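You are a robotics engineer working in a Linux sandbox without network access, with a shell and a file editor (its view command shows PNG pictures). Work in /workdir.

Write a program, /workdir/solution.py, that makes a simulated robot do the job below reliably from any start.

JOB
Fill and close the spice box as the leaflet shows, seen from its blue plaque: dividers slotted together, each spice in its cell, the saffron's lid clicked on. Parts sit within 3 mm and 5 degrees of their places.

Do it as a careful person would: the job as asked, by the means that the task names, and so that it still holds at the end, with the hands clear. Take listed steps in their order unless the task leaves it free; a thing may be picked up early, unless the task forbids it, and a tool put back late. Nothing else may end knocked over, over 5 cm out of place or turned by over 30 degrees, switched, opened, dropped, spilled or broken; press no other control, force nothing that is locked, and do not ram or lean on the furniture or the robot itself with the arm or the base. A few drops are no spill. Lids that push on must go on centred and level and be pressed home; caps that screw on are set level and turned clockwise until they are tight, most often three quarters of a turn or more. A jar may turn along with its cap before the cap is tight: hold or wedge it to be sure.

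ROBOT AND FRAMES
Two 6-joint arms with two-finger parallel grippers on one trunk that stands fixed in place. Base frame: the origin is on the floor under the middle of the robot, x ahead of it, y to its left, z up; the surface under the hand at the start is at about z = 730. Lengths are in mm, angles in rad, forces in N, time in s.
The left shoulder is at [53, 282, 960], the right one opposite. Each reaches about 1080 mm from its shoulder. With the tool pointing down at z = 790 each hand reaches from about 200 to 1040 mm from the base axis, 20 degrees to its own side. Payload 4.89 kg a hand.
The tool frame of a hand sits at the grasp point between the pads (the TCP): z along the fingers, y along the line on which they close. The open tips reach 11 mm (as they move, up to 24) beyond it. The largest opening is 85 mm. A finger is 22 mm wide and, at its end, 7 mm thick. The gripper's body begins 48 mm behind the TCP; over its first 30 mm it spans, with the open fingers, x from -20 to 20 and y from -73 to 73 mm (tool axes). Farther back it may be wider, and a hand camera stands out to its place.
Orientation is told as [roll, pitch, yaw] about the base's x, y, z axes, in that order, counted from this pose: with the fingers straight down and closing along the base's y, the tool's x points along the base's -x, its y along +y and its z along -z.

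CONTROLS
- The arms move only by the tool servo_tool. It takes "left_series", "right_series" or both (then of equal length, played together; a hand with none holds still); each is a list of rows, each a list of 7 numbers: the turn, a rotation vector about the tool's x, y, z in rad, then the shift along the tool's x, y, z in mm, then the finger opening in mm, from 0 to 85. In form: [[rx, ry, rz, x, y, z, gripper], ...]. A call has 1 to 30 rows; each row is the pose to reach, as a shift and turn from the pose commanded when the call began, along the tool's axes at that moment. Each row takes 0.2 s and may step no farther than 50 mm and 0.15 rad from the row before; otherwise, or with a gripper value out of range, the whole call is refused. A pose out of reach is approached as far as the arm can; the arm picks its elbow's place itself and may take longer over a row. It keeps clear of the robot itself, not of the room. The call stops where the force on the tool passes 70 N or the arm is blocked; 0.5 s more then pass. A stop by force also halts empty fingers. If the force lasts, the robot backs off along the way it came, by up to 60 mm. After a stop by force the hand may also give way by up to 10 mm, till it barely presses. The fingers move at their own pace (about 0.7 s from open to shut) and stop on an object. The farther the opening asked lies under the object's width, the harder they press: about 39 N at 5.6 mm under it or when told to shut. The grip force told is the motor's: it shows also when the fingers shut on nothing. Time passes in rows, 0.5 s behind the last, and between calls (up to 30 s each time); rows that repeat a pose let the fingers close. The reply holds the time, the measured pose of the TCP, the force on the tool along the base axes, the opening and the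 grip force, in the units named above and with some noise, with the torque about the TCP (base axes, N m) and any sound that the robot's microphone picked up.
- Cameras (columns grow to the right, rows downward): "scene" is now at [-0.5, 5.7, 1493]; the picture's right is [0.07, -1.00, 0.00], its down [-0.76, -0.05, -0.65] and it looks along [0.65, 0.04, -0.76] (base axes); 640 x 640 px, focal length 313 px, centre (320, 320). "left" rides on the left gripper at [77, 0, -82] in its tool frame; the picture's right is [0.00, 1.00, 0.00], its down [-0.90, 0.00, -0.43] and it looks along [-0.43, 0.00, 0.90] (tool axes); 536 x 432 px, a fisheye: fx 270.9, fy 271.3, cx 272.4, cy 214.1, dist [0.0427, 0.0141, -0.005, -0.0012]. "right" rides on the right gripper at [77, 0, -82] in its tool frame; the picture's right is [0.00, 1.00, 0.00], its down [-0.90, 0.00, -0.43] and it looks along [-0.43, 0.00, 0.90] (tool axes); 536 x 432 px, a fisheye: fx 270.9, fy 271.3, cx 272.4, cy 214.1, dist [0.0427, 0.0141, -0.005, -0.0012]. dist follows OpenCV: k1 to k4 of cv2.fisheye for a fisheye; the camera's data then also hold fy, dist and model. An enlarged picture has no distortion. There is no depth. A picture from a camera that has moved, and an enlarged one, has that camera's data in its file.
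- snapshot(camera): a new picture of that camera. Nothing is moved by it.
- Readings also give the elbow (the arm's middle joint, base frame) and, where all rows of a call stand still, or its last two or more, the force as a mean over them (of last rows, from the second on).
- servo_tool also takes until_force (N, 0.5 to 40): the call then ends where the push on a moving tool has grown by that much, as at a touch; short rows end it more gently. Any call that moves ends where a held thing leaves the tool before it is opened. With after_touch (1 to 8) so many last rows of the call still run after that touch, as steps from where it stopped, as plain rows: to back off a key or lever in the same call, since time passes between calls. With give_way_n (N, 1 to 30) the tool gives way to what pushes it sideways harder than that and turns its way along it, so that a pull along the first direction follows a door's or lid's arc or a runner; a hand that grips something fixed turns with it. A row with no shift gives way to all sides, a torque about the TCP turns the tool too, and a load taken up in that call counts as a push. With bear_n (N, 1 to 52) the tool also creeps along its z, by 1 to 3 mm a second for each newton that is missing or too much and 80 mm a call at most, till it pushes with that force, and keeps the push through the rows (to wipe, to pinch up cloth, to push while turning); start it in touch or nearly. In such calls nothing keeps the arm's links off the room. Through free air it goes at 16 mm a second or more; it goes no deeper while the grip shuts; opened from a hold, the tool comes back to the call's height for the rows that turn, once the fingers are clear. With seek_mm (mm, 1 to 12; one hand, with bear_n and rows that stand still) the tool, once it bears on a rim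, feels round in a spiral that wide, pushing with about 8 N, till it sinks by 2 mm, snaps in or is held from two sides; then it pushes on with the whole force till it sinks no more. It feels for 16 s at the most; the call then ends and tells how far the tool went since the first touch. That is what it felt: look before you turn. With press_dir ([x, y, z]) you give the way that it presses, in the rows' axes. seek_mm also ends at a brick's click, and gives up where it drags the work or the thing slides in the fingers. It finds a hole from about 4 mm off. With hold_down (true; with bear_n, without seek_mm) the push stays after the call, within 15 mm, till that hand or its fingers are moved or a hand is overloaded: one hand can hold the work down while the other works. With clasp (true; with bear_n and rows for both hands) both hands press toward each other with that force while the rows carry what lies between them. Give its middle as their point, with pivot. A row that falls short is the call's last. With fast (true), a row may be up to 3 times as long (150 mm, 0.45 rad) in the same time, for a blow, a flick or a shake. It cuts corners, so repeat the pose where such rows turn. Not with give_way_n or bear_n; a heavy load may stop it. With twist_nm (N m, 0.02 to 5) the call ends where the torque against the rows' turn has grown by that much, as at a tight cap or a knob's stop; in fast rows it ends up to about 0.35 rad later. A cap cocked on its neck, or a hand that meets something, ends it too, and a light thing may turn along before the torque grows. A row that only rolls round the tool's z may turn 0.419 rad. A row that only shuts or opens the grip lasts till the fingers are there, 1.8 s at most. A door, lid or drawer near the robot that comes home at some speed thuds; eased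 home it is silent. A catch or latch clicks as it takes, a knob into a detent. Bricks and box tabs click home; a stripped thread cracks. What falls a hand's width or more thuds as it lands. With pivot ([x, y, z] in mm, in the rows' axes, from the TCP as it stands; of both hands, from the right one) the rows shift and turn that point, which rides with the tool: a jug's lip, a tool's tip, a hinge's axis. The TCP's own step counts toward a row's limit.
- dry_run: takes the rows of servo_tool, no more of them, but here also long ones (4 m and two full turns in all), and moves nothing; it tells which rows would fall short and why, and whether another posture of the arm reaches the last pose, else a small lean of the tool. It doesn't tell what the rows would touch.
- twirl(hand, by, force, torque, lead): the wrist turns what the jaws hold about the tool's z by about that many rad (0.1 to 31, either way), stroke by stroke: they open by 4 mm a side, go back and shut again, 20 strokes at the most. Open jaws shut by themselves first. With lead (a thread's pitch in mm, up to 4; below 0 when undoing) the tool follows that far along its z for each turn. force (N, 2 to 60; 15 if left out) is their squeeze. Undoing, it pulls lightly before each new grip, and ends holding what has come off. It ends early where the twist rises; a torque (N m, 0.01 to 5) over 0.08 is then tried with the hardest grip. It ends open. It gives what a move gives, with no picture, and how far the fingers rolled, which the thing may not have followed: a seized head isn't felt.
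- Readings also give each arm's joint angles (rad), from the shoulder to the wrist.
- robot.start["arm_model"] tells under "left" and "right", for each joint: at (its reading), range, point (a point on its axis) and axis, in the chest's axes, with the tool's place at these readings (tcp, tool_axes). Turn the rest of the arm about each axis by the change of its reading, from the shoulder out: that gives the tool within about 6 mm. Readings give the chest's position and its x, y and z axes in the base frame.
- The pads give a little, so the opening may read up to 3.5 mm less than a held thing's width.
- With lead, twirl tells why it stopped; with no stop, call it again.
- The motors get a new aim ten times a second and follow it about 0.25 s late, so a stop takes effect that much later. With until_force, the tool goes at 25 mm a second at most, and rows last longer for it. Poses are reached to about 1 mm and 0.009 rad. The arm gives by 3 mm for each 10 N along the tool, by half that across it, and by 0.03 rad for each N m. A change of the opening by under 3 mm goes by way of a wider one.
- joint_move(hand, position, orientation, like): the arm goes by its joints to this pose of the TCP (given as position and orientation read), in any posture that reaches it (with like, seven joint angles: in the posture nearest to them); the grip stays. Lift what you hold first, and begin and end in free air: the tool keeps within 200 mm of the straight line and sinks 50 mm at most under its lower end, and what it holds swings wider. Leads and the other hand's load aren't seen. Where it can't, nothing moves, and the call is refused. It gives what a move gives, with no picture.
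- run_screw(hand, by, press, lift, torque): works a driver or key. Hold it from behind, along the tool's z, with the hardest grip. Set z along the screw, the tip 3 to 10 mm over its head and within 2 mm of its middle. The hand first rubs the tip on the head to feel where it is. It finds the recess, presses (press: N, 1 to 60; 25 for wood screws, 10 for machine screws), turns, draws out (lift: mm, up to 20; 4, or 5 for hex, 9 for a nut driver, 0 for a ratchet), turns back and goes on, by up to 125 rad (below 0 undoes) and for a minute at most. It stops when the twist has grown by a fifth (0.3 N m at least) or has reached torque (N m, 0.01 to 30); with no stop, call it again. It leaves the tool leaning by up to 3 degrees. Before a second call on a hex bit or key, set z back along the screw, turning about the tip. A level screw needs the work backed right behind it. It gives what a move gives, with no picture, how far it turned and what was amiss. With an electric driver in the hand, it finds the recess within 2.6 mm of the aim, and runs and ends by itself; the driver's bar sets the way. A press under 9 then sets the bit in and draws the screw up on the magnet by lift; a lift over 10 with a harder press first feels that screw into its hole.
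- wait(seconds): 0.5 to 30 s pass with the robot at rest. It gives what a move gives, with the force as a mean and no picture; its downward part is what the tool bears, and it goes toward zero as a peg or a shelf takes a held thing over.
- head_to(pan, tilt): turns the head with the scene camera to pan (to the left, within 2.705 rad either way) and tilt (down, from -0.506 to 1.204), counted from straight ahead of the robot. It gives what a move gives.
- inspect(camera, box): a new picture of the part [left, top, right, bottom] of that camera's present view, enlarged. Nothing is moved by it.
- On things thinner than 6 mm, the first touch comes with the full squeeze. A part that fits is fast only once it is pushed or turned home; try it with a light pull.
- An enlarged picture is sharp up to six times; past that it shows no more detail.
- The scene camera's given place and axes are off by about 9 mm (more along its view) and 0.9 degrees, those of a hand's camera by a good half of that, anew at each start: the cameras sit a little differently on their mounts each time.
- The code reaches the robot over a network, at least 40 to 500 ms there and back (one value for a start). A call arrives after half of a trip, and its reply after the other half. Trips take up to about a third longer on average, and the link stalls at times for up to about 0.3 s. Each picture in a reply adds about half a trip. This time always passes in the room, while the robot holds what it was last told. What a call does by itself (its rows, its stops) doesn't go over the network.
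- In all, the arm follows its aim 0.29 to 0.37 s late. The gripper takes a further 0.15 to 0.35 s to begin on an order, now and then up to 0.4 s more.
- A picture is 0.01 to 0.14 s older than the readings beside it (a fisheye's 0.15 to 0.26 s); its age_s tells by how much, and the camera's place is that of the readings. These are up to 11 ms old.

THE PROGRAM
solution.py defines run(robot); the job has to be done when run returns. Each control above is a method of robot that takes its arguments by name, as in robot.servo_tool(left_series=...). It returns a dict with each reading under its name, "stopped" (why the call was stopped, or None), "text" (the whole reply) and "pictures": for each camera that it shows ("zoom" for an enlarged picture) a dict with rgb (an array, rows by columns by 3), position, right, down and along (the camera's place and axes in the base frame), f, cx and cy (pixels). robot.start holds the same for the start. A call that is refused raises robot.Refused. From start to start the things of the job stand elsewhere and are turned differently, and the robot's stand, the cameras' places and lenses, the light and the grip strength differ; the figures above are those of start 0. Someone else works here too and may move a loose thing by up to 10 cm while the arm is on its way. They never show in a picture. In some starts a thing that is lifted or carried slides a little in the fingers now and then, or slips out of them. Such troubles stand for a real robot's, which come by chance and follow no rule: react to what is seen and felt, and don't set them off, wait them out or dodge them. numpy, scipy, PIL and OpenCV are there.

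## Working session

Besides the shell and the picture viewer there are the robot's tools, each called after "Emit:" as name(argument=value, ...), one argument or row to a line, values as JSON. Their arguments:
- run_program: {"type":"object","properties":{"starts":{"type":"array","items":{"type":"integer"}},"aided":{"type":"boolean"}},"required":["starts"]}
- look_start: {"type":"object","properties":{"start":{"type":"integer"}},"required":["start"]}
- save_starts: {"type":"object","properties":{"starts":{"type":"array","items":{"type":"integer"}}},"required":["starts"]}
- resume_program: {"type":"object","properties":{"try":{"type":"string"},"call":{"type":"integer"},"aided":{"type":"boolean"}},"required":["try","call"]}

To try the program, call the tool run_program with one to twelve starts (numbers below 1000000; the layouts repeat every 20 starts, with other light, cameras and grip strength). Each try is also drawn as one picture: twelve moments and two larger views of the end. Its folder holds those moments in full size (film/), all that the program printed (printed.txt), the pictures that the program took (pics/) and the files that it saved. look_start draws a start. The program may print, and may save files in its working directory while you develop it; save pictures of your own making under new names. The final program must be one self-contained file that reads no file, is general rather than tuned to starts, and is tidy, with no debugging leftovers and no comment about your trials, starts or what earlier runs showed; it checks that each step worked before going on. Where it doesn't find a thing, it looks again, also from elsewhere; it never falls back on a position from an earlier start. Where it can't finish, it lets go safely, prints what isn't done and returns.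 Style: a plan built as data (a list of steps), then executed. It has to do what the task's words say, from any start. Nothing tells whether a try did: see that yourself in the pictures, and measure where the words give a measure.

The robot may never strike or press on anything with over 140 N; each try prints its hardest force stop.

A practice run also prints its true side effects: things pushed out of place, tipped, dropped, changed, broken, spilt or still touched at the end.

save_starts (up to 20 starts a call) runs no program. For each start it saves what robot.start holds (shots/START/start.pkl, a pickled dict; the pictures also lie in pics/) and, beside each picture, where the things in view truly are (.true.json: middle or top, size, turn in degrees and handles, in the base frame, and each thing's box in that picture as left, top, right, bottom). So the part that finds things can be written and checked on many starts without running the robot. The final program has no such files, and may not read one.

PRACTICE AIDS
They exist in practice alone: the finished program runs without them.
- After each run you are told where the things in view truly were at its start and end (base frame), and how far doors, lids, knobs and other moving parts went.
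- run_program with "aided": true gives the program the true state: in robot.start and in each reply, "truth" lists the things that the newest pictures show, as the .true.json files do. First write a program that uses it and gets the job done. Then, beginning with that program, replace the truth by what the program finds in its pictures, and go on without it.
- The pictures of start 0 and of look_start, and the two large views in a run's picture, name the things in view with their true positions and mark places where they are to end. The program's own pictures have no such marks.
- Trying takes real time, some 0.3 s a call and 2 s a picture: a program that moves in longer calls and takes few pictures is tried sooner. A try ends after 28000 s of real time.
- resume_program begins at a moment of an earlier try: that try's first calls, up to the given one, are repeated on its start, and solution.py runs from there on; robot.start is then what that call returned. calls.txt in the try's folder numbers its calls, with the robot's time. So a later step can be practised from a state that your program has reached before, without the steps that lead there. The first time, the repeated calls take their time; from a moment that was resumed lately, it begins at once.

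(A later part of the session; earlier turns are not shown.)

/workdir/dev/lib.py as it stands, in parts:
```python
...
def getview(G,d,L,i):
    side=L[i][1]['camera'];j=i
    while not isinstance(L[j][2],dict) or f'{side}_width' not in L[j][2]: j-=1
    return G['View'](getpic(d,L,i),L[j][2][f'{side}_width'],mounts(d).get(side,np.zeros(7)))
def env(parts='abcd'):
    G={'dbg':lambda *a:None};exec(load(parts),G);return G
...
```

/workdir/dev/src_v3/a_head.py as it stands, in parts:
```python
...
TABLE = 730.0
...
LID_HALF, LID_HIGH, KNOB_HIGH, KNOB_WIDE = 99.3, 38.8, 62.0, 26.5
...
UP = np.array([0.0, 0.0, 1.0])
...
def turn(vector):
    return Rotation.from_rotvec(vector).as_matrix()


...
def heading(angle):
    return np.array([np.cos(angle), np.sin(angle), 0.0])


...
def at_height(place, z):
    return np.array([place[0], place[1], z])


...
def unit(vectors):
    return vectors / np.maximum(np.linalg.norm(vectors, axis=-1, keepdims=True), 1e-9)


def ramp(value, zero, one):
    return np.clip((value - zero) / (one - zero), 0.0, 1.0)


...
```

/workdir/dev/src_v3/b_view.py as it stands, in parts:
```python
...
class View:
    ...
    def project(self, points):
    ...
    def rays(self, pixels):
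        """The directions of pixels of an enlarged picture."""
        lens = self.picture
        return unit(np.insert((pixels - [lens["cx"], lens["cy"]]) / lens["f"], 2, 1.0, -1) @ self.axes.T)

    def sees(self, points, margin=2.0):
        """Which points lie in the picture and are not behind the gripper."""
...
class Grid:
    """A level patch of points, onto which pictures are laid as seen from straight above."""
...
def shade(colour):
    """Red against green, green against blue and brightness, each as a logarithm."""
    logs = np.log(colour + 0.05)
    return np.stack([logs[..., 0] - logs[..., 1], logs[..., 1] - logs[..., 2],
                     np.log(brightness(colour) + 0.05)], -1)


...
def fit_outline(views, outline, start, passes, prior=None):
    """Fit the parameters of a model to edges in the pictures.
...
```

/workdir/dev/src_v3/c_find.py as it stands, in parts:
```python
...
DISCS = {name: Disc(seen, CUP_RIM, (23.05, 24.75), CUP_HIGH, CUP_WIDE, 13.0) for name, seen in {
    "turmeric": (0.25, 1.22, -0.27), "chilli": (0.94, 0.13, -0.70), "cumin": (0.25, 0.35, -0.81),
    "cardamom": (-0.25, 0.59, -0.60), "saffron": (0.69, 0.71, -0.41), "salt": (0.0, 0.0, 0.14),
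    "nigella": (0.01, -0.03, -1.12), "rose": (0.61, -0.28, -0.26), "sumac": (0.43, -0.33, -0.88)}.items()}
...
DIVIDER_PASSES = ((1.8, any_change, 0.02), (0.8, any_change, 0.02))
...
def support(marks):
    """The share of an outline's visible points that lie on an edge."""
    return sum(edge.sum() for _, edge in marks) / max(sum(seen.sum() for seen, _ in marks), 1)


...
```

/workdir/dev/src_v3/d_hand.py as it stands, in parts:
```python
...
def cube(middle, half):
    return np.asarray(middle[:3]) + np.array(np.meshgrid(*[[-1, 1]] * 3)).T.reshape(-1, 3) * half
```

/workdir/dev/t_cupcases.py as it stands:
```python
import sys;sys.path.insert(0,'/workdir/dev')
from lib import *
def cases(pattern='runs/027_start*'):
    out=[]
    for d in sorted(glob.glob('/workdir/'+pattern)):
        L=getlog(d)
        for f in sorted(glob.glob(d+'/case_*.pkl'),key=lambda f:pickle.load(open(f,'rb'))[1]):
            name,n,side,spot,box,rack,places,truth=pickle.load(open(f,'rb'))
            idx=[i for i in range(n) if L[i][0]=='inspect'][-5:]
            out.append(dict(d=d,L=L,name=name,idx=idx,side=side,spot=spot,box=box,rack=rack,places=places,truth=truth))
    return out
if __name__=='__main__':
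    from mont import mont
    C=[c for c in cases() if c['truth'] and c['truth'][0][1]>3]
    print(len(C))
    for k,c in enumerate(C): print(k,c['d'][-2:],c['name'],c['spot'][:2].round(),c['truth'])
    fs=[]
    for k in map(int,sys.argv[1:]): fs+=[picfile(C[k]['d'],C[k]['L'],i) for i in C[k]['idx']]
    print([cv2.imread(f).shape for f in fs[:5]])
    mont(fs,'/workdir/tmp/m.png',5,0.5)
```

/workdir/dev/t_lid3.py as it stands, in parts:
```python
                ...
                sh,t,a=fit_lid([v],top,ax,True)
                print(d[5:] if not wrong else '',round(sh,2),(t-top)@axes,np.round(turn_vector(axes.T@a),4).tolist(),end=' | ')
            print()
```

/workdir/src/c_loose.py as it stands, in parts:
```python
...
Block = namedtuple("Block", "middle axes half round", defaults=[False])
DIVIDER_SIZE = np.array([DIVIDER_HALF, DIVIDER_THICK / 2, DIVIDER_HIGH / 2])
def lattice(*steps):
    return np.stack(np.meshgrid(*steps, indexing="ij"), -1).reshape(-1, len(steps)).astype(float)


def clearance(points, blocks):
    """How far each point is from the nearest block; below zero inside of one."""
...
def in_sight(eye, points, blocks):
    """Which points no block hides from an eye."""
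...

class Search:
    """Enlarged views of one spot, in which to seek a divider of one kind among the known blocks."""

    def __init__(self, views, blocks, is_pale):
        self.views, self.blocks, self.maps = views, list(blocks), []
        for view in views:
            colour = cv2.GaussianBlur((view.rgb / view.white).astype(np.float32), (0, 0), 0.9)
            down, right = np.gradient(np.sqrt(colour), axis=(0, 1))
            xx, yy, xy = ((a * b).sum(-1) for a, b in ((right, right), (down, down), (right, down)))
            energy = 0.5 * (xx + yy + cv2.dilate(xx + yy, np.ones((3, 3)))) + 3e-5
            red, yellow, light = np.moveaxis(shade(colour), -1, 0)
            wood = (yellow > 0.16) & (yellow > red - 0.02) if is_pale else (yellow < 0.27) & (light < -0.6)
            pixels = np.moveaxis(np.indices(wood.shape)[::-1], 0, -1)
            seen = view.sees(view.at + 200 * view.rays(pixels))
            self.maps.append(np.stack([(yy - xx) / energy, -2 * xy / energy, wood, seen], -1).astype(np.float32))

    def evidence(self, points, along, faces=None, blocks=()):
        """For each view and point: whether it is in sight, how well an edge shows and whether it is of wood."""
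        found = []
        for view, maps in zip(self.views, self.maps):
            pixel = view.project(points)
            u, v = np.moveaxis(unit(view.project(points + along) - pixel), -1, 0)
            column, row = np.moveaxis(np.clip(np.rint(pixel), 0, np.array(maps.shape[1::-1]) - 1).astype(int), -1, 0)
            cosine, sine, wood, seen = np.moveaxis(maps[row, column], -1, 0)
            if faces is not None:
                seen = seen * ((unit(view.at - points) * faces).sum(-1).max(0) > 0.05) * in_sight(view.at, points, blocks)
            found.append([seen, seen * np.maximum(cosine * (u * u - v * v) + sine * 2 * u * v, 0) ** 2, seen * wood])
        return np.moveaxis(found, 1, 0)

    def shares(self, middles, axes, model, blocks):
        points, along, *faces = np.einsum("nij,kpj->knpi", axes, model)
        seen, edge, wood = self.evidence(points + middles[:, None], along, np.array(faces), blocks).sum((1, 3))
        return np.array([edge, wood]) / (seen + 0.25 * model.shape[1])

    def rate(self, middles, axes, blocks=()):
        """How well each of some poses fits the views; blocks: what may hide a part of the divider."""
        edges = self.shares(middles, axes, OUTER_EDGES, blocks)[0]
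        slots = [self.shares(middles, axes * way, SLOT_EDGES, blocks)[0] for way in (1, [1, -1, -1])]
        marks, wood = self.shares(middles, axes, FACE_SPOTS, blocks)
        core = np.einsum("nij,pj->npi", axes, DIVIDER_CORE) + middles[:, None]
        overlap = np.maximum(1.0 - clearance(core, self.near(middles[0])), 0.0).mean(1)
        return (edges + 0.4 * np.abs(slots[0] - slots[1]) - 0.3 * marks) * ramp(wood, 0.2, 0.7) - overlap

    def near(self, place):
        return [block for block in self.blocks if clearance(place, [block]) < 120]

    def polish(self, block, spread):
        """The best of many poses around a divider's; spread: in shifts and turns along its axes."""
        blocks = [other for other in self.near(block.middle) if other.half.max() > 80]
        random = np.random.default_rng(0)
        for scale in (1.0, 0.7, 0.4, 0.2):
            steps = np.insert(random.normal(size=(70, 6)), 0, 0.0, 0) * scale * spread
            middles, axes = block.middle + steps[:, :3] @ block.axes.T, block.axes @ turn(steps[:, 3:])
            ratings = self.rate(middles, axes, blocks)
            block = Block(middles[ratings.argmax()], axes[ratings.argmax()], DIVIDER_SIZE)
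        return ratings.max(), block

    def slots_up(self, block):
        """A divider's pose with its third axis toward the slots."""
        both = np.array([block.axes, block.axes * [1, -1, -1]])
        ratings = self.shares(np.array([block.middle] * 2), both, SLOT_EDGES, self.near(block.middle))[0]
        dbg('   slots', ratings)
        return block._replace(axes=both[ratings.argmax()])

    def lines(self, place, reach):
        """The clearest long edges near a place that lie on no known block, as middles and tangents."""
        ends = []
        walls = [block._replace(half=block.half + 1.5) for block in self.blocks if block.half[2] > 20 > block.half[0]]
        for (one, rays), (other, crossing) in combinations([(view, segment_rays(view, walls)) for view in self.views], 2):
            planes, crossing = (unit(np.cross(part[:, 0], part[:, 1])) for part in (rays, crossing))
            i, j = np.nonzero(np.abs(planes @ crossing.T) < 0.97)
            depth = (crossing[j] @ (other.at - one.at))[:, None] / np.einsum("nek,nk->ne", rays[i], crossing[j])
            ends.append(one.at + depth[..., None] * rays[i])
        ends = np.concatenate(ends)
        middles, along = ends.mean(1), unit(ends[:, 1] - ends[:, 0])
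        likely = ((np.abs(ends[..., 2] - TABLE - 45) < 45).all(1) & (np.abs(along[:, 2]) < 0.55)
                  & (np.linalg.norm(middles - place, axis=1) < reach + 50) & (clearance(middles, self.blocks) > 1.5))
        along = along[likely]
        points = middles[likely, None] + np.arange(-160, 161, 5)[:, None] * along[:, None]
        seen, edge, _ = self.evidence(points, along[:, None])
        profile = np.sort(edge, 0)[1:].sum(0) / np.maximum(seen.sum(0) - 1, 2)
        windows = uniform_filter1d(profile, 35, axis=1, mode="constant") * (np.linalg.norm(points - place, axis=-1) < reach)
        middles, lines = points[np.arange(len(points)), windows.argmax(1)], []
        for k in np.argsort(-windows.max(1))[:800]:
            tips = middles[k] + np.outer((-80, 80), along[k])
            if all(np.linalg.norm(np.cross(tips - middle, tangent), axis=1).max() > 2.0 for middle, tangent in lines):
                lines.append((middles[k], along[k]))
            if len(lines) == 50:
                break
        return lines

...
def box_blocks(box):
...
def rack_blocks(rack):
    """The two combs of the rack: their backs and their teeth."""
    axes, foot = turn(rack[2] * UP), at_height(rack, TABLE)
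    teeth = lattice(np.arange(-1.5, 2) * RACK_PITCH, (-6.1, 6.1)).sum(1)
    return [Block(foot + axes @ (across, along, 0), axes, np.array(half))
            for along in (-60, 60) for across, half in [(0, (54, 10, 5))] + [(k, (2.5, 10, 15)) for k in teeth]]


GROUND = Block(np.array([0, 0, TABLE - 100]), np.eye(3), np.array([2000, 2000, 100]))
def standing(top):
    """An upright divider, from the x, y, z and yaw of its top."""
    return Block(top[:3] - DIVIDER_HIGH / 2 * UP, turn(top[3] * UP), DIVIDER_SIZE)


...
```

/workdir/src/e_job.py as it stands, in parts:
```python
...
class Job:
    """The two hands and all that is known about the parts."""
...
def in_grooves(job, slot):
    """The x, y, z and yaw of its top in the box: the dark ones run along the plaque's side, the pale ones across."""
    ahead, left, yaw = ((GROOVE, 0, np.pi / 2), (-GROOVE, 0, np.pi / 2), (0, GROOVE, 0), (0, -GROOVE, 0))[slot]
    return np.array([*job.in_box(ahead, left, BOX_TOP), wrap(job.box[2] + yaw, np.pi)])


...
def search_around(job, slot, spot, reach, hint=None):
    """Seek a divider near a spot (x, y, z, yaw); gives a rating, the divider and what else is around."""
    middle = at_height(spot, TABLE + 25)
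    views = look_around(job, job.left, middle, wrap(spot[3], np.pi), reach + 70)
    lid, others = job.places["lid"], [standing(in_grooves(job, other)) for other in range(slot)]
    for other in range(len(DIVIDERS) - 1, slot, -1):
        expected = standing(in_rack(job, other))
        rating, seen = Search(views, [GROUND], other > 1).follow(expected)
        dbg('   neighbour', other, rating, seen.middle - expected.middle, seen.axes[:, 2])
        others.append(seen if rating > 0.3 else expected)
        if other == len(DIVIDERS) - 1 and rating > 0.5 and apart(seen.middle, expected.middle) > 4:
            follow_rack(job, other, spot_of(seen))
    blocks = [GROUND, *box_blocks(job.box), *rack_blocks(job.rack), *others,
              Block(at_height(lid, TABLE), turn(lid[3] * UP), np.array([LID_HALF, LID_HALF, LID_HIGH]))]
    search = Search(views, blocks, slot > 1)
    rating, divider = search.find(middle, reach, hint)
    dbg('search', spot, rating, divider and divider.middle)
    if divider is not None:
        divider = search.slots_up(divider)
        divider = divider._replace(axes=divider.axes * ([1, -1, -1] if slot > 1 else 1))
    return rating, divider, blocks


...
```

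```bash
cd /workdir && python3 - <<'EOF'
p='/workdir/src/c_loose.py';s=open(p).read()
a=s.index('class Search:');b=s.index('    def shares(self')
s=s[:a]+'''class Search:
    """Enlarged views of one spot, in which to seek a part among the known blocks."""

    def __init__(self, views, blocks, material, blur=0.01):
        self.views, self.blocks, self.maps = views, list(blocks), {}
        for view in views:
            colour = cv2.GaussianBlur((view.rgb / view.white).astype(np.float32), (0, 0), 0.9)
            down, right = np.gradient(np.sqrt(colour), axis=(0, 1))
            xx, yy, xy = (cv2.GaussianBlur((a * b).sum(-1), (0, 0), blur)
                          for a, b in ((right, right), (down, down), (right, down)))
            energy = 0.5 * (xx + yy + cv2.dilate(xx + yy, np.ones((3, 3)))) + 3e-5
            pixels = np.moveaxis(np.indices(energy.shape)[::-1], 0, -1)
            layers = (view.sees(view.at + 200 * view.rays(pixels)), (yy - xx) / energy, -2 * xy / energy,
                      material(*np.moveaxis(shade(colour), -1, 0)))
            self.maps[view] = np.stack(layers, -1).astype(np.float32)

    def evidence(self, view, points, along, blocks=()):
        """For each point: whether it is in sight, how well an edge shows and whether it is of the part's material."""
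        pixel, maps = view.project(points), self.maps[view]
        u, v = np.moveaxis(unit(view.project(points + along) - pixel), -1, 0)
        column, row = np.moveaxis(np.clip(np.rint(pixel), 0, np.array(maps.shape[1::-1]) - 1).astype(int), -1, 0)
        seen, cosine, sine, material = np.moveaxis(maps[row, column], -1, 0)
        seen = seen * in_sight(view.at, points, blocks)
        return np.array([seen, seen * np.maximum(cosine * (u * u - v * v) + sine * 2 * u * v, 0) ** 2, seen * material])

    def near(self, block):
        """The blocks that may touch or hide a part."""
        return [other for other in self.blocks if clearance(block.middle, [other]) < block.half[0] + 30]

    def polish(self, block, spread):
        """The best of many poses around a part's, with its rating; spread: in shifts and turns along its axes."""
        blocks = [other for other in self.near(block) if other.half.max() > 20]
        random = np.random.default_rng(0)
        for scale in (1.0, 0.7, 0.4, 0.2):
            steps = np.insert(random.normal(size=(70, 6)), 0, 0.0, 0) * scale * spread
            middles, axes = block.middle + steps[:, :3] @ block.axes.T, block.axes @ turn(steps[:, 3:])
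            ratings = self.rate(middles, axes, blocks)
            block = block._replace(middle=middles[ratings.argmax()], axes=axes[ratings.argmax()])
        return ratings.max(), block


class DividerSearch(Search):
    def __init__(self, views, blocks, is_pale):
        def wood(red, yellow, light):
            return (yellow > 0.16) & (yellow > red - 0.02) if is_pale else (yellow < 0.27) & (light < -0.6)

        super().__init__(views, blocks, wood)

'''+s[b:]
s=s.replace('''        points, along, *faces = np.einsum("nij,kpj->knpi", axes, model)
        seen, edge, wood = self.evidence(points + middles[:, None], along, np.array(faces), blocks).sum((1, 3))
''','''        points, along, *faces = np.einsum("nij,kpj->knpi", axes, model)
        points = points + middles[:, None]
        seen, edge, wood = sum(self.evidence(view, points, along, blocks)
                               * ((unit(view.at - points) * faces).sum(-1).max(0) > 0.05) for view in self.views).sum(-1)
''')
a=s.index('    def near(self, place):');b=s.index('    def slots_up(')
s=s[:a]+s[b:]
s=s.replace('self.near(middles[0])','self.near(Block(middles[0], axes[0], DIVIDER_SIZE))').replace('SLOT_EDGES, self.near(block.middle))','SLOT_EDGES, self.near(block))')
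s=s.replace('seen, edge, _ = self.evidence(points, along[:, None])','seen, edge, _ = np.stack([self.evidence(view, points, along[:, None]) for view in self.views], 1)')
open(p,'w').write(s)
p='/workdir/src/e_job.py';s=open(p).read()
s=s.replace('Search(views','DividerSearch(views')
open(p,'w').write(s)
EOF
cat > src/c_round.py <<'EOF'

# ---------------------------------------------------------------- finding a fallen cup or cap

def disc_block(top, disc):
    """An upright cup or cap.  Its third axis points to its top."""
    return Block(top[:3] - disc.high / 2 * UP, np.eye(3), np.array([disc.wide, disc.wide, disc.high]) / 2, True)


def cylinder_outline(eye, middles, axes, half, count):
    """The points and tangents of those edges of cylinders that show from an eye; count: how many to a rim."""
    sight = unit(eye - middles)
    ends = axes[..., 2] * np.where((axes[..., 2] * sight).sum(-1, keepdims=True) < 0, -1, 1)
    aside = unit(np.cross(ends, sight))
    frames = np.stack([aside, np.cross(aside, ends), ends], -2)
    rim = np.array([heading(angle) + UP for angle in (np.arange(count) + 0.5) * 2 * np.pi / count])
    rims = np.concatenate([rim, rim[:count // 2] - 2 * UP])
    sides = lattice((1, -1), [0], np.linspace(-1, 1, int(count * half[2] / 100) + 3)[1:-1])
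    points, along = np.concatenate([rims, sides]), np.concatenate([np.cross(UP, rims), 0 * sides + UP])
    return middles[..., None, :] + points * half @ frames, along @ frames


def resting_poses(place, reach, blocks, half):
    """The middles and axes with which a cylinder can lie on some upright blocks."""
    grid, rim = Grid(place, reach + 36, TABLE, 2.0), 18
    heights = np.full(grid.points.shape[:2], TABLE)
    for block in blocks:
        covered = clearance(grid.points + (block.middle[2] - TABLE) * UP, [block]) < 0
        heights = np.maximum(heights, covered * (block.middle[2] + block.half[2]))
    rings = ((0.35, -1), (0.7, -1), (1, -1), (1, -0.5), (1, 0), (1, 0.5), (1, 1))
    body = np.array([r * heading(k * np.pi / 12) + z * UP for r, z in rings for k in range(24)]) * (half - 2)
    middles, poses = grid.points[rim:-rim:2, rim:-rim:2], []
    for tilt in np.radians(np.arange(0, 91, 15)):
        for azimuth in np.linspace(0, np.pi if tilt > 1.5 else 2 * np.pi, int(20 * np.sin(tilt)) + 1, False):
            axes = turn(azimuth * UP) @ turn([0, tilt, 0])
            rest = np.max([np.roll(heights, (-round(x / 2), -round(y / 2)), (0, 1))[rim:-rim:2, rim:-rim:2] - z
                           for x, y, z in body @ axes.T if z < 8], 0)
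            stable = (rest > TABLE + 1 - (body @ axes[2]).min()) | (not 0.1 < tilt < 1.5)
            poses += [(middle, axes) for middle in (middles + (rest[..., None] + 2 - TABLE) * UP)[stable]]
    return map(np.array, zip(*poses))


class DiscSearch(Search):
    def __init__(self, views, blocks, disc, blur=0.01):
        def not_wood(red, yellow, light):
            return (red < 0.2) | (yellow > 0.35) | (light > -0.6) | (red > yellow + 0.55)

        super().__init__(views, blocks, not_wood, blur)
        self.disc, self.half = disc, disc_block(UP, disc).half

    def rate(self, middles, axes, blocks=(), count=24):
        """How well each of some poses fits the views; blocks: what may hide a part of it."""
        edges = faces = 0.0
        for view in self.views:
            points, along = cylinder_outline(view.at, middles, axes, self.half, count)
            edges = edges + self.evidence(view, points, along, blocks).sum(-1)
            faces = faces + self.evidence(view, 0.6 * points[:, ::3] + 0.4 * middles[:, None], UP, blocks).sum(-1)
        return edges[1] / (edges[0] + count) * ramp(faces[2] / (faces[0] + 1), 0.4, 0.8)

    def guesses(self, place, reach):
        """The likeliest poses within reach of a place, with their ratings, the best first."""
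        middles, axes = resting_poses(place, reach, self.blocks, self.half)
        for views, count, kept in ((self.views[1::2], 6, 40000), (self.views, 12, 4000)):
            rough = DiscSearch(views, [], self.disc, blur=1.5)
            ratings = [rough.rate(middles[k:k + 5000], axes[k:k + 5000], (), count) for k in range(0, len(axes), 5000)]
            best = np.argsort(-np.concatenate(ratings))[:kept]
            middles, axes = middles[best], axes[best]
        found = []
        while len(middles) and len(found) < 30:
            found.append(self.polish(Block(middles[0], axes[0], self.half, True), (2, 2, 2, 0.1, 0.1, 0)))
            unlike = (np.linalg.norm(middles - middles[0], axis=1) > 7) | (np.abs(axes[:, :, 2] @ axes[0, :, 2]) < 0.9)
            middles, axes = middles[unlike], axes[unlike]
        return sorted(found, key=lambda pair: -pair[0])

    def fit(self, guess):
        """The exact pose near a guess, and the share of its outline that shows."""
        def placed(change):
            return guess._replace(middle=guess.middle + change[:3], axes=guess.axes @ turn([*change[3:], 0.0]))

        def outline(view, change):
            block = placed(change)
            points, along = cylinder_outline(view.at, block.middle, block.axes, self.half, 48)
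            return points, along, np.cross(along, unit(view.at - points)) * clear[view][:, None]

        clear = {view: in_sight(view.at, cylinder_outline(view.at, guess.middle, guess.axes, self.half, 48)[0],
                                self.near(guess)) for view in self.views}
        change, marks = fit_outline(self.views, outline, np.zeros(5), ((2.0, any_change, 0.02), DIVIDER_PASSES[1]))
        return support(marks), placed(change)

    def end_gap(self, block, way):
        """How unlike the spice one end of a cup looks; None if it is hidden."""
        points = block.middle + (lattice(*[np.linspace(-0.5, 0.5, 7)] * 2, [way]) * self.half) @ block.axes.T
        colours = np.concatenate([view.colours(points)[
            view.sees(points) & in_sight(view.at, points, self.near(block))
            & (unit(view.at - points) @ block.axes[:, 2] * way > 0.25)] for view in self.views])
        if len(colours) < 8:
            return None
        return shade(colours)
EOF
cat > dev/t_cup1.py <<'EOF'
import sys,time;sys.path.insert(0,'/workdir/dev')
from lib import *
from t_cupcases import cases
G=env('abcde');globals().update({k:v for k,v in G.items() if not k.startswith('__')})
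C=[c for c in cases() if c['truth'] and c['truth'][0][1]>3]+[c for c in cases() if c['truth'] and c['truth'][0][1]<=3 and c['truth'][0][0][2]>765]
def scene(c):
    j=Job.__new__(Job);j.box,j.rack,j.places=c['box'],c['rack'],c['places']
    lid=j.places['lid']
    return [GROUND,*box_blocks(j.box),*rack_blocks(j.rack),*[standing(in_grooves(j,k)) for k in range(4)],
      Block(at_height(lid, TABLE), turn(lid[3] * UP), np.array([LID_HALF, LID_HALF, LID_HIGH])),
      *[disc_block(p,DISCS[n]) for n,p in j.places.items() if n in DISCS and n!=c['name']]]
if __name__=='__main__':
  for k in range(int(sys.argv[1]),len(C),2):
    c=C[k];views=[getview(G,c['d'],c['L'],i) for i in c['idx']]
    blocks=scene(c);disc=DISCS[c['name']]
    t=time.time();tr=np.array(c['truth'][0][0])
    S=DiscSearch(views,blocks,disc)
    P=S.guesses(c['spot'],160)
    print(k,c['name'],c['truth'],f'{time.time()-t:.1f}',np.array(disc.shade))
    shown=[]
    for r,b in P:
        if all(np.linalg.norm(b.middle-o)>12 for o in shown) and len(shown)<3:
            shown.append(b.middle);sh,f=S.fit(b);ok=np.linalg.norm(f.middle-tr)<4
            ends=[S.end_gap(f,w) for w in (1,-1)] if ok else []
            print('     ',round(r,2),round(sh,2),f.middle.round(),round(np.degrees(np.arccos(abs(f.axes[2,2])))),'*' if ok else '',*['-' if e is None else f'{len(e)} {np.median(e,0)} {e.std(0)};' for e in ends])
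    sys.stdout.flush()
EOF
export OMP_NUM_THREADS=1; (python3 dev/t_cup1.py 0 > tmp/a.txt 2>&1 &  python3 dev/t_cup1.py 1 > tmp/b.txt 2>&1; wait); cat tmp/a.txt tmp/b.txt
```

```text
0 sumac [([616.0, 10.0, 773.0], 34, -44.0)] 26.5 [ 0.43 -0.33 -0.88]
      0.41 0.66 [616.  11. 774.] 34 * 245 [ 0.39 -0.39 -0.95] [0.03 0.03 0.1 ]; -
      0.36 0.44 [744.  80. 767.] 50 
      0.36 0.43 [749.  93. 761.] 50 
2 cumin [([561.0, 7.0, 772.0], 49, 2.0)] 24.7 [ 0.25  0.35 -0.81]
      0.44 0.7 [561.   8. 774.] 48 * 196 [ 0.17  0.23 -1.01] [0.02 0.04 0.16]; -
      0.41 0.66 [622.   9. 762.] 2 
      0.38 0.66 [528. -97. 755.] 88 
4 sumac [([701.0, -97.0, 754.0], 90, 91.0)] 21.8 [ 0.43 -0.33 -0.88]
      0.34 0.64 [702. -96. 755.] 89 * - 104 [ 0.01  0.01 -0.39] [0.02 0.04 0.15];
      0.3 0.44 [790.  35. 764.] 52 
      0.3 0.4 [794.  19. 769.] 35 
6 cumin [([715.0, -412.0, 754.0], 90, -90.0)] 24.0 [ 0.25  0.35 -0.81]
      0.38 0.65 [ 584. -100.  754.] 87 
      0.33 0.67 [707. -43. 755.] 88 
      0.3 0.4 [790.  56. 771.] 34 
8 salt [([570.0, -85.0, 772.0], 42, 116.0)] 23.5 [0.   0.   0.14]
      0.47 0.63 [569. -85. 773.] 42 * 196 [0.   0.   0.25] [0.01 0.01 0.07]; -
      0.33 0.49 [703.  21. 775.] 37 
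      0.31 0.36 [689. -26. 768.] 36 
10 cardamom [([510.0, -82.0, 761.0], 90, 178.0)] 23.9 [-0.25  0.59 -0.6 ]
      0.44 0.68 [512. -25. 764.] 84 
      0.43 0.72 [510. -84. 762.] 87 * 62 [ 0.34  0.32 -1.49] [0.06 0.04 0.13]; 43 [ 0.12  0.51 -2.11] [0.19 0.12 0.32];
      0.41 0.56 [571. -87. 770.] 41 
12 cumin [([509.0, 58.0, 761.0], 90, -93.0)] 25.0 [ 0.25  0.35 -0.81]
      0.49 0.76 [508.  57. 762.] 88 * - 26 [ 0.23  0.19 -1.71] [0.15 0.09 0.4 ];
      0.31 0.44 [504.  59. 784.] 71 
      0.3 0.5 [509.  49. 772.] 87 
14 chilli [([588.0, -73.0, 753.0], 180, 79.0)] 23.6 [ 0.94  0.13 -0.7 ]
      0.38 0.67 [588. -73. 751.] 0 * 245 [ 0.05  0.07 -0.17] [0.02 0.02 0.3 ]; -
      0.28 0.41 [714. 144. 761.] 76 
      0.27 0.42 [710.  95. 763.] 76 
16 chilli [([606.0, -133.0, 754.0], 90, -1.0)] 24.0 [ 0.94  0.13 -0.7 ]
      0.34 0.58 [788.  94. 769.] 57 
      0.34 0.6 [ 608. -134.  754.] 88 * 147 [ 0.01  0.01 -0.51] [0.01 0.01 0.1 ]; -
      0.32 0.47 [779.  77. 783.] 58 
18 cumin [([661.0, 118.0, 772.0], 46, -83.0)] 21.6 [ 0.25  0.35 -0.81]
      0.38 0.66 [661. 118. 773.] 45 * 147 [ 0.27  0.4  -1.2 ] [0.02 0.05 0.12]; -
      0.37 0.62 [722. -44. 754.] 88 
      0.28 0.46 [650. 118. 778.] 74 
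20 turmeric [([731.0, -21.0, 754.0], 90, 179.0)] 22.7 [ 0.25  1.22 -0.27]
      0.44 0.66 [725. 119. 762.] 88 
      0.4 0.62 [659. 118. 771.] 48 
      0.37 0.71 [730. -22. 755.] 88 * 128 [ 0.01  0.   -0.4 ] [0.01 0.01 0.11]; -
22 saffron [([633.0, -121.0, 753.0], 180, 167.0)] 23.4 [ 0.69  0.71 -0.41]
      0.4 0.63 [ 633. -122.  752.] 5 * 245 [ 0.04  0.05 -0.12] [0.04 0.05 0.26]; -
      0.36 0.54 [797. 156. 753.] 87 
      0.28 0.47 [797. -55. 753.] 88 
24 chilli [([598.0, -254.0, 799.0], 0, 84.0)] 15.4 [ 0.94  0.13 -0.7 ]
      0.42 0.51 [ 599. -253.  799.] 3 * 221 [ 0.96  0.16 -0.77] [0.1  0.04 0.12]; -
      0.35 0.44 [528. -95. 754.] 88 
      0.27 0.39 [723. -32. 790.] 46 
26 cap [([662.0, 70.0, 789.0], 0, -68.0)] 20.6 [ 0.61  0.77 -0.4 ]
      0.49 0.66 [661.  70. 790.] 4 * 245 [ 0.63  0.76 -0.59] [0.03 0.1  0.08]; -
      0.38 0.45 [770.  50. 758.] 57 
      0.36 0.44 [769.  38. 761.] 57 
28 cumin [([591.0, 82.0, 806.0], 0, 119.0)] 21.6 [ 0.25  0.35 -0.81]
      0.21 0.27 [706.  74. 784.] 83 
      0.21 0.37 [723. 129. 759.] 81 
      0.21 0.24 [751. 144. 765.] 6 
30 turmeric [([651.0, -6.0, 806.0], 0, -4.0)] 22.3 [ 0.25  1.22 -0.27]
      0.4 0.57 [653.  -7. 806.] 3 * 245 [ 0.27  1.24 -0.47] [0.02 0.08 0.08]; -
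      0.34 0.57 [789. 109. 766.] 61 
      0.34 0.47 [784.  67. 777.] 61 
32 salt [([570.0, 4.0, 790.0], 0, -166.0)] 21.3 [0.   0.   0.14]
      0.4 0.64 [729.  15. 760.] 50 
      0.39 0.61 [724.   7. 765.] 50 
      0.36 0.55 [714.  24. 777.] 50 
1 cardamom [([528.0, -98.0, 754.0], 90, 6.0)] 27.2 [-0.25  0.59 -0.6 ]
      0.41 0.64 [622.   9. 762.] 2 
      0.34 0.65 [527. -97. 755.] 88 * 147 [ 0.01  0.02 -0.34] [0.01 0.01 0.1 ]; -
      0.32 0.52 [739. 113. 771.] 58 
3 turmeric [([581.0, -75.0, 754.0], 90, -30.0)] 24.5 [ 0.25  1.22 -0.27]
      0.4 0.62 [582. -73. 755.] 88 * 98 [ 0.24  0.84 -1.26] [0.03 0.16 0.15]; 49 [-0.01 -0.   -0.74] [0.01 0.01 0.08];
      0.39 0.52 [562.   6. 774.] 53 
      0.38 0.55 [621.  11. 760.] 1 
5 cardamom [([650.0, -97.0, 754.0], 90, 11.0)] 21.7 [-0.25  0.59 -0.6 ]
      0.36 0.6 [704. -65. 754.] 86 
      0.35 0.59 [650. -97. 755.] 90 * 147 [ 0.02  0.01 -0.5 ] [0.02 0.01 0.05]; -
      0.31 0.49 [791.  64. 768.] 37 
7 chilli [([660.0, -90.0, 754.0], 90, 9.0)] 24.1 [ 0.94  0.13 -0.7 ]
      0.37 0.62 [ 583. -101.  754.] 88 
      0.33 0.68 [708. -45. 754.] 88 
      0.32 0.65 [660. -90. 754.] 87 * 147 [ 0.01 -0.   -0.58] [0.03 0.02 0.06]; -
9 saffron [([515.0, -25.0, 761.0], 90, 92.0)] 22.9 [ 0.69  0.71 -0.41]
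      0.48 0.64 [571. -85. 773.] 42 
      0.42 0.6 [514. -24. 761.] 89 * - -
      0.34 0.43 [514. -21. 783.] 89 
11 chilli [([528.0, -69.0, 807.0], 14, 16.0)] 23.3 [ 0.94  0.13 -0.7 ]
      0.34 0.57 [511. -25. 764.] 82 
      0.29 0.49 [516. -84. 761.] 88 
      0.28 0.41 [507. -31. 781.] 78 
13 sumac [([708.0, -156.0, 753.0], 180, 125.0)] 15.9 [ 0.43 -0.33 -0.88]
      0.32 0.65 [ 709. -156.  753.] 1 * 211 [-0.01 -0.04 -0.43] [0.04 0.05 0.2 ]; -
      0.31 0.44 [ 809. -344.  754.] 88 
      0.28 0.45 [ 790. -344.  757.] 88 
15 cap [([702.0, 137.0, 755.0], 54, -100.0)] 23.1 [ 0.61  0.77 -0.4 ]
      0.48 0.73 [700. 138. 756.] 57 * 98 [ 0.61  0.53 -0.64] [0.03 0.06 0.03]; -
      0.32 0.49 [697. 149. 761.] 57 
      0.32 0.48 [692.  69. 760.] 61 
17 saffron [([722.0, -42.0, 754.0], 90, -175.0)] 26.8 [ 0.69  0.71 -0.41]
      0.34 0.59 [722. -44. 755.] 88 * 147 [ 0.01  0.   -0.49] [0.01 0.01 0.15]; -
      0.3 0.43 [843. 192. 761.] 64 
      0.29 0.45 [843. 176. 778.] 40 
19 chilli [([725.0, 119.0, 761.0], 90, -89.0)] 22.6 [ 0.94  0.13 -0.7 ]
      0.39 0.7 [722. -43. 755.] 88 
      0.38 0.69 [660. 118. 773.] 46 
      0.37 0.75 [724. 119. 762.] 88 * 105 [ 0.47  0.31 -1.44] [0.11 0.1  0.16]; -
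21 cap [([728.0, 24.0, 775.0], 50, 91.0)] 26.2 [ 0.61  0.77 -0.4 ]
      0.34 0.46 [828. 163. 756.] 59 
      0.32 0.46 [827. 147. 758.] 59 
      0.32 0.47 [822. 158. 767.] 60 
23 turmeric [([573.0, -125.0, 765.0], 180, -118.0)] 22.7 [ 0.25  1.22 -0.27]
      0.38 0.53 [ 573. -127.  763.] 5 * 245 [ 0.04  0.05 -0.1 ] [0.05 0.06 0.36]; -
      0.33 0.61 [ 633. -123.  752.] 5 
      0.33 0.38 [727.  14. 762.] 52 
25 turmeric [([594.0, -9.0, 790.0], 0, 124.0)] 20.6 [ 0.25  1.22 -0.27]
      0.44 0.57 [594.  -8. 791.] 1 * 245 [ 0.25  1.37 -0.31] [0.01 0.09 0.06]; -
      0.37 0.61 [765.  21. 798.] 55 
      0.36 0.58 [776.  24. 783.] 38 
27 saffron [([595.0, 60.0, 806.0], 0, 112.0)] 22.5 [ 0.69  0.71 -0.41]
      0.39 0.57 [595.  61. 806.] 1 * 245 [ 0.71  0.69 -0.51] [0.05 0.08 0.1 ]; -
      0.26 0.37 [711.  56. 762.] 59 
      0.23 0.33 [588.  54. 815.] 75 
29 saffron [([666.0, -31.0, 806.0], 0, 72.0)] 21.4 [ 0.69  0.71 -0.41]
      0.39 0.53 [667. -31. 806.] 1 * 245 [ 0.71  0.71 -0.6 ] [0.05 0.07 0.12]; -
      0.31 0.4 [790.  59. 763.] 74 
      0.29 0.42 [789.  42. 766.] 74 
31 cap [([715.0, 56.0, 789.0], 0, 60.0)] 19.5 [ 0.61  0.77 -0.4 ]
      0.51 0.8 [716.  56. 789.] 1 * 245 [ 0.62  0.74 -0.48] [0.07 0.16 0.13]; -
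      0.33 0.41 [766.  40. 773.] 62 
      0.33 0.48 [775.  70. 757.] 60 
```

```bash
cd /workdir && cat > dev/t_cup2.py <<'EOF'
import sys;sys.path.insert(0,'/workdir/dev')
from t_cup1 import *
def draw(views,blocks_,size=260,half=60):
    row=[]
    for v in views:
        b=blocks_[0]
        p=v.project(cube(b.middle,half*0.6));lo=p.min(0);hi=p.max(0);c=(lo+hi)/2;s=size/(hi-lo).max()
        M=np.array([[s,0,size/2-s*c[0]],[0,s,size/2-s*c[1]]])
        im=cv2.warpAffine(v.rgb.astype(np.uint8)[...,::-1],M,(size,size),flags=cv2.INTER_CUBIC)
        for b in blocks_:
            q=v.project(cylinder_outline(v.at,b.middle,b.axes,b.half,24)[0])*s+M[:,2]
            for x,y in q: cv2.circle(im,(int(x),int(y)),1,(255,0,255),-1)
        row.append(im)
    return np.hstack(row)
if __name__=='__main__':
  rows=[]
  for k in map(int,sys.argv[1:]):
    c=C[k];views=[getview(G,c['d'],c['L'],i) for i in c['idx']]
    S=DiscSearch(views,scene(c),DISCS[c['name']]);P=S.guesses(c['spot'],160)
    tr=np.array(c['truth'][0][0])
    b=[b for r,b in P if np.linalg.norm(b.middle-tr)>20][0]
    rows.append(draw(views,[b]));rows.append(draw(views,[b._replace(middle=tr,half=b.half*0)]))
  cv2.imwrite('/workdir/tmp/m.png',np.vstack(rows))
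EOF
python3 dev/t_cup2.py 16 32 21
```

```text
(no output)
```

View /workdir/tmp/m.png

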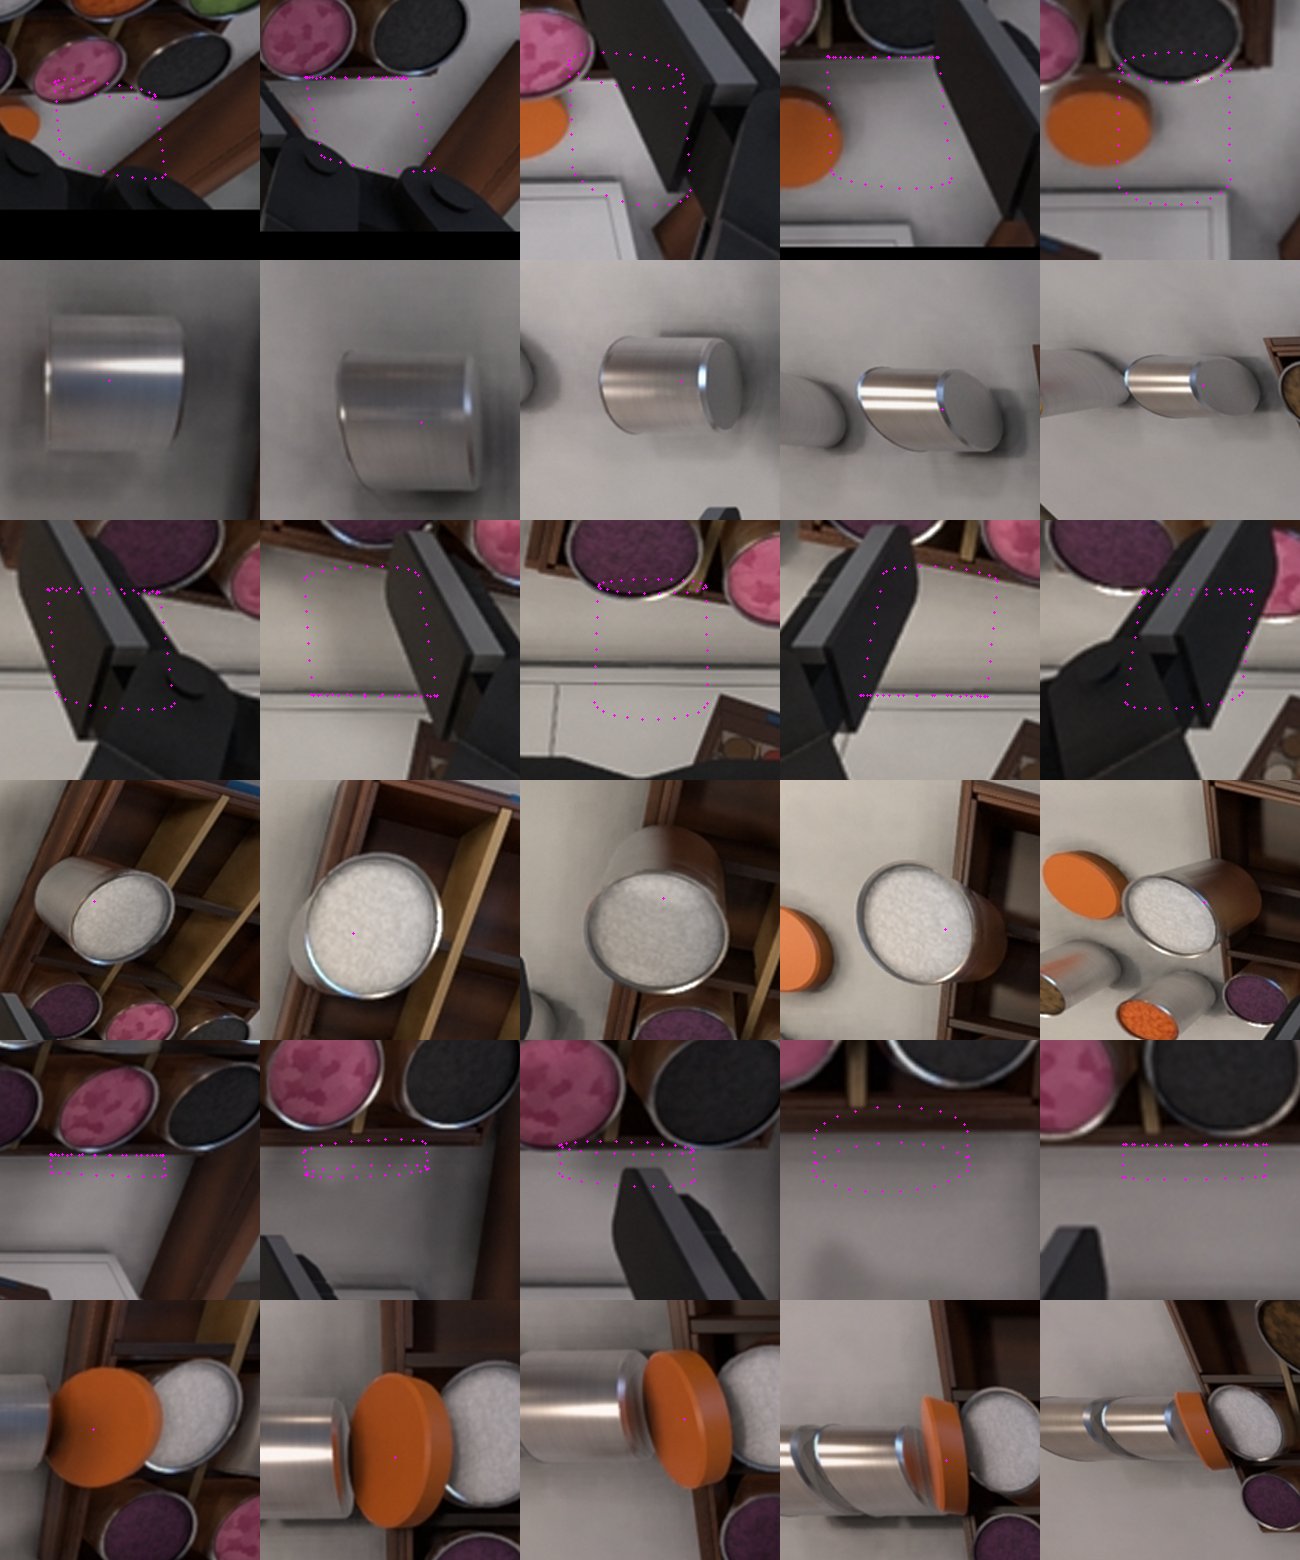

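```bash
cd /workdir && python3 - <<'EOF'
p='/workdir/src/c_round.py';s=open(p).read()
s=s.replace('''            poses += [(middle, axes) for middle in (middles + (rest[..., None] + 2 - TABLE) * UP)[stable]]
    return map(np.array, zip(*poses))''','''            poses.append(((middles + (rest[..., None] + 2 - TABLE) * UP)[stable], np.tile(axes, (stable.sum(), 1, 1))))
    return map(np.concatenate, zip(*poses))''')
s=s.replace('''        def not_wood(red, yellow, light):
            return (red < 0.2) | (yellow > 0.35) | (light > -0.6) | (red > yellow + 0.55)

        super().__init__(views, blocks, not_wood, blur)''','''        def material(red, yellow, light):
            """The cap is orange; a cup mirrors what is around it, but is unlike the box's dark wood."""
            return (red > 0.4) & (yellow > 0.35) if disc is DISCS["cap"] else (red < 0.15) | (light > -0.9)

        super().__init__(views, blocks, material, blur)''')
s=s.replace('''            edges = edges + self.evidence(view, points, along, blocks).sum(-1)
''','''            sight = unit(view.at - middles)[:, None]
            across = (unit(np.cross(along, sight)) * unit(np.cross(axes[:, None, :, 2], sight))).sum(-1) ** 2
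            edges = edges + np.einsum("knp,wnp->kwn", self.evidence(view, points, along, blocks), [across, 1 - across])
''')
s=s.replace('''        return edges[1] / (edges[0] + count) * ramp(faces[2] / (faces[0] + 1), 0.4, 0.8)''','''        return np.sqrt((edges[1] / (edges[0] + count / 2)).prod(0)) * ramp(faces[2] / (faces[0] + 1), 0.2, 0.6)''')
open(p,'w').write(s)
p='/workdir/dev/t_cup1.py';s=open(p).read()
s=s.replace("""*['-' if e is None else f'{len(e)} {np.median(e,0)} {e.std(0)};' for e in ends])""","""'other' if any(np.linalg.norm(f.middle-o['truth'][0][0])<6 for o in C if o['d']==c['d']) and not ok else '')""").replace("len(shown)<3","len(shown)<4").replace(",np.array(disc.shade))",",end=' | ')").replace("print('     ',round(r,2),round(sh,2),f.middle.round(),","print(round(r,2),round(sh,2),'' if ok else f.middle.round(),").replace("and not ok else '')","and not ok else '',end=' | ')").replace("    sys.stdout.flush()","    print(flush=True)").replace("print(k,c['name'],c['truth'],","print(k,c['name'],c['truth'][0][1],")
open(p,'w').write(s)
EOF
export OMP_NUM_THREADS=1; (python3 dev/t_cup1.py 0 > tmp/a.txt 2>&1 &  python3 dev/t_cup1.py 1 > tmp/b.txt 2>&1; wait); cat tmp/a.txt tmp/b.txt | sort -n | tr -s ' '
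```

```text
0 sumac 34 30.6 | 0.32 0.62 36 * | 0.27 0.55 [735. 138. 777.] 49 | 0.22 0.34 [723. 131. 787.] 77 | 0.21 0.38 [613. 7. 789.] 38 | 
<string>:931: RuntimeWarning: invalid value encountered in sqrt
<string>:931: RuntimeWarning: invalid value encountered in sqrt
1 cardamom 90 26.9 | 0.34 0.65 88 * | 0.24 0.39 [679. 130. 803.] 9 | 0.23 0.4 [526. -83. 755.] 89 | 0.23 0.47 [616. 60. 805.] 89 | 
2 cumin 49 26.3 | 0.44 0.7 48 * | 0.38 0.66 [528. -97. 755.] 88 other | 0.25 0.35 [526. -83. 755.] 89 | 0.24 0.42 [560. -1. 782.] 79 | 
3 turmeric 90 28.2 | 0.4 0.62 88 * | 0.39 0.52 [562. 6. 774.] 53 other | 0.36 0.54 [528. -98. 753.] 87 other | 0.26 0.37 [671. 66. 803.] 88 | 
4 sumac 90 24.5 | 0.36 0.69 89 * | 0.22 0.25 [ 530. -122. 755.] 2 | 0.21 0.33 [813. 67. 761.] 22 | 0.21 0.34 [799. 66. 771.] 56 | 
5 cardamom 90 25.3 | 0.37 0.6 [704. -65. 754.] 86 | 0.36 0.6 87 * | 0.26 0.44 [664. 21. 807.] 4 | 0.26 0.5 [791. 67. 768.] 37 | 
6 cumin 90 22.8 | 0.37 0.64 [ 584. -100. 754.] 87 | 0.34 0.67 [707. -43. 755.] 87 | 0.24 0.46 [824. 71. 763.] 10 | 0.24 0.38 [780. 53. 777.] 89 | 
7 chilli 90 23.6 | 0.37 0.61 [ 583. -101. 754.] 87 | 0.35 0.68 [708. -45. 754.] 88 | 0.32 0.65 87 * | 0.23 0.37 [720. 86. 805.] 8 | 
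8 salt 42 27.4 | 0.47 0.63 42 * | 0.27 0.34 [697. 23. 769.] 70 | 0.26 0.42 [571. -75. 760.] 88 | 0.25 0.32 [565. -89. 785.] 58 | 
9 saffron 90 26.0 | 0.48 0.64 [571. -85. 773.] 42 other | 0.41 0.62 89 * | 0.34 0.45 [514. -22. 782.] 89 | 0.28 0.39 [514. -40. 787.] 85 | 
10 cardamom 90 24.7 | 0.46 0.62 [570. -85. 774.] 43 other | 0.45 0.68 [512. -25. 764.] 84 other | 0.43 0.72 87 * | 0.31 0.45 [507. -83. 777.] 69 | 
11 chilli 14 25.5 | 0.37 0.6 [513. -25. 762.] 89 other | 0.29 0.49 [516. -84. 761.] 88 other | 0.28 0.54 [637. 90. 790.] 86 | 0.26 0.37 [506. -23. 784.] 78 | 
12 cumin 90 28.5 | 0.49 0.76 88 * | 0.31 0.46 [505. 56. 784.] 84 | 0.31 0.5 [509. 49. 772.] 87 | 0.27 0.39 [511. 66. 777.] 61 | 
13 sumac 180 22.3 | 0.32 0.65 1 * | 0.3 0.45 [ 782. -344. 762.] 88 | 0.28 0.44 [ 809. -344. 754.] 88 | 0.25 0.4 [ 747. -343. 752.] 88 | 
14 chilli 180 20.7 | 0.38 0.67 0 * | 0.26 0.47 [587. 114. 807.] 4 | 0.24 0.42 [586. 58. 807.] 6 | 0.23 0.37 [649. 110. 805.] 4 | 
15 cap 54 20.7 | 0.43 0.74 57 * | 0.26 0.44 [593. 116. 782.] 11 | 0.22 0.37 [587. 115. 797.] 39 | 0.2 0.49 [697. 150. 762.] 57 | 
16 chilli 90 22.0 | 0.34 0.64 89 * | 0.27 0.39 [669. -21. 807.] 3 | 0.25 0.52 [795. 47. 760.] 58 | 0.22 0.36 [725. 99. 804.] 4 | 
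17 saffron 90 26.0 | 0.34 0.59 88 * | 0.28 0.44 [841. 181. 766.] 71 | 0.24 0.35 [778. 121. 806.] 0 | 0.23 0.35 [834. 207. 780.] 64 | 
18 cumin 46 22.8 | 0.41 0.64 45 * | 0.37 0.62 [722. -44. 754.] 88 other | 0.29 0.41 [644. 112. 795.] 82 | 0.28 0.38 [720. 60. 808.] 6 | 
19 chilli 90 24.3 | 0.39 0.7 [722. -43. 755.] 88 other | 0.38 0.69 [660. 118. 773.] 46 other | 0.35 0.59 82 * | 0.28 0.42 [640. 118. 799.] 75 | 
20 turmeric 90 25.8 | 0.45 0.68 [725. 119. 762.] 88 other | 0.38 0.71 88 * | 0.36 0.66 [730. -79. 754.] 88 | 0.3 0.42 [724. 122. 778.] 88 | 
21 cap 50 20.9 | 0.45 0.63 50 * | 0.18 0.29 [728. 9. 767.] 43 | 0.18 0.27 [726. 33. 794.] 57 | 0.17 0.38 [728. 10. 753.] 78 | 
22 saffron 180 21.3 | 0.37 0.54 [797. 156. 753.] 87 | 0.37 0.6 4 * | 0.31 0.51 [ 797. -121. 753.] 88 | 0.29 0.48 [797. -54. 753.] 89 | 
23 turmeric 180 24.1 | 0.37 0.53 4 * | 0.34 0.6 [ 633. -123. 752.] 4 other | 0.24 0.43 [659. 71. 804.] 89 | 0.24 0.34 [ 570. -118. 773.] 2 | 
24 chilli 0 19.5 | 0.39 0.41 1 * | 0.35 0.4 [528. -96. 755.] 89 other | 0.27 0.39 [562. -28. 797.] 31 | 0.22 0.27 [547. -35. 799.] 39 | 
25 turmeric 0 23.9 | 0.44 0.57 1 * | 0.34 0.62 [661. -90. 754.] 87 other | 0.33 0.64 [707. -44. 755.] 88 | 0.32 0.6 [ 584. -100. 755.] 89 | 
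26 cap 0 22.2 | 0.49 0.66 4 * | 0.24 0.36 [662. 70. 801.] 28 | 0.15 0.26 [662. 62. 809.] 76 | 0.14 0.28 [660. 87. 808.] 63 | 
27 saffron 0 26.4 | 0.35 0.53 2 * | 0.23 0.37 [595. 70. 816.] 23 | 0.23 0.33 [588. 54. 815.] 75 | 0.21 0.29 [753. 145. 762.] 9 | 
28 cumin 0 25.5 | 0.39 0.57 3 * | 0.21 0.35 [652. 171. 806.] 1 | 0.21 0.38 [587. 91. 816.] 25 | 0.2 0.24 [751. 144. 765.] 6 | 
29 saffron 0 23.0 | 0.38 0.51 2 * | 0.24 0.41 [730. 41. 805.] 11 | 0.23 0.34 [815. 55. 762.] 20 | 0.21 0.34 [668. -42. 812.] 81 | 
30 turmeric 0 24.1 | 0.41 0.57 3 * | 0.33 0.56 [ 607. -135. 754.] 86 other | 0.25 0.5 [791. 56. 764.] 61 | 0.24 0.48 [817. 54. 764.] 34 | 
31 cap 0 22.6 | 0.53 0.79 1 * | 0.25 0.43 [665. 34. 784.] 12 | 0.24 0.38 [714. 57. 803.] 32 | 0.21 0.38 [664. 39. 794.] 32 | 
32 salt 0 23.7 | 0.42 0.63 1 * | 0.26 0.44 [682. -92. 799.] 4 | 0.24 0.41 [666. 69. 809.] 2 | 0.23 0.43 [678. 128. 805.] 3 | 
```

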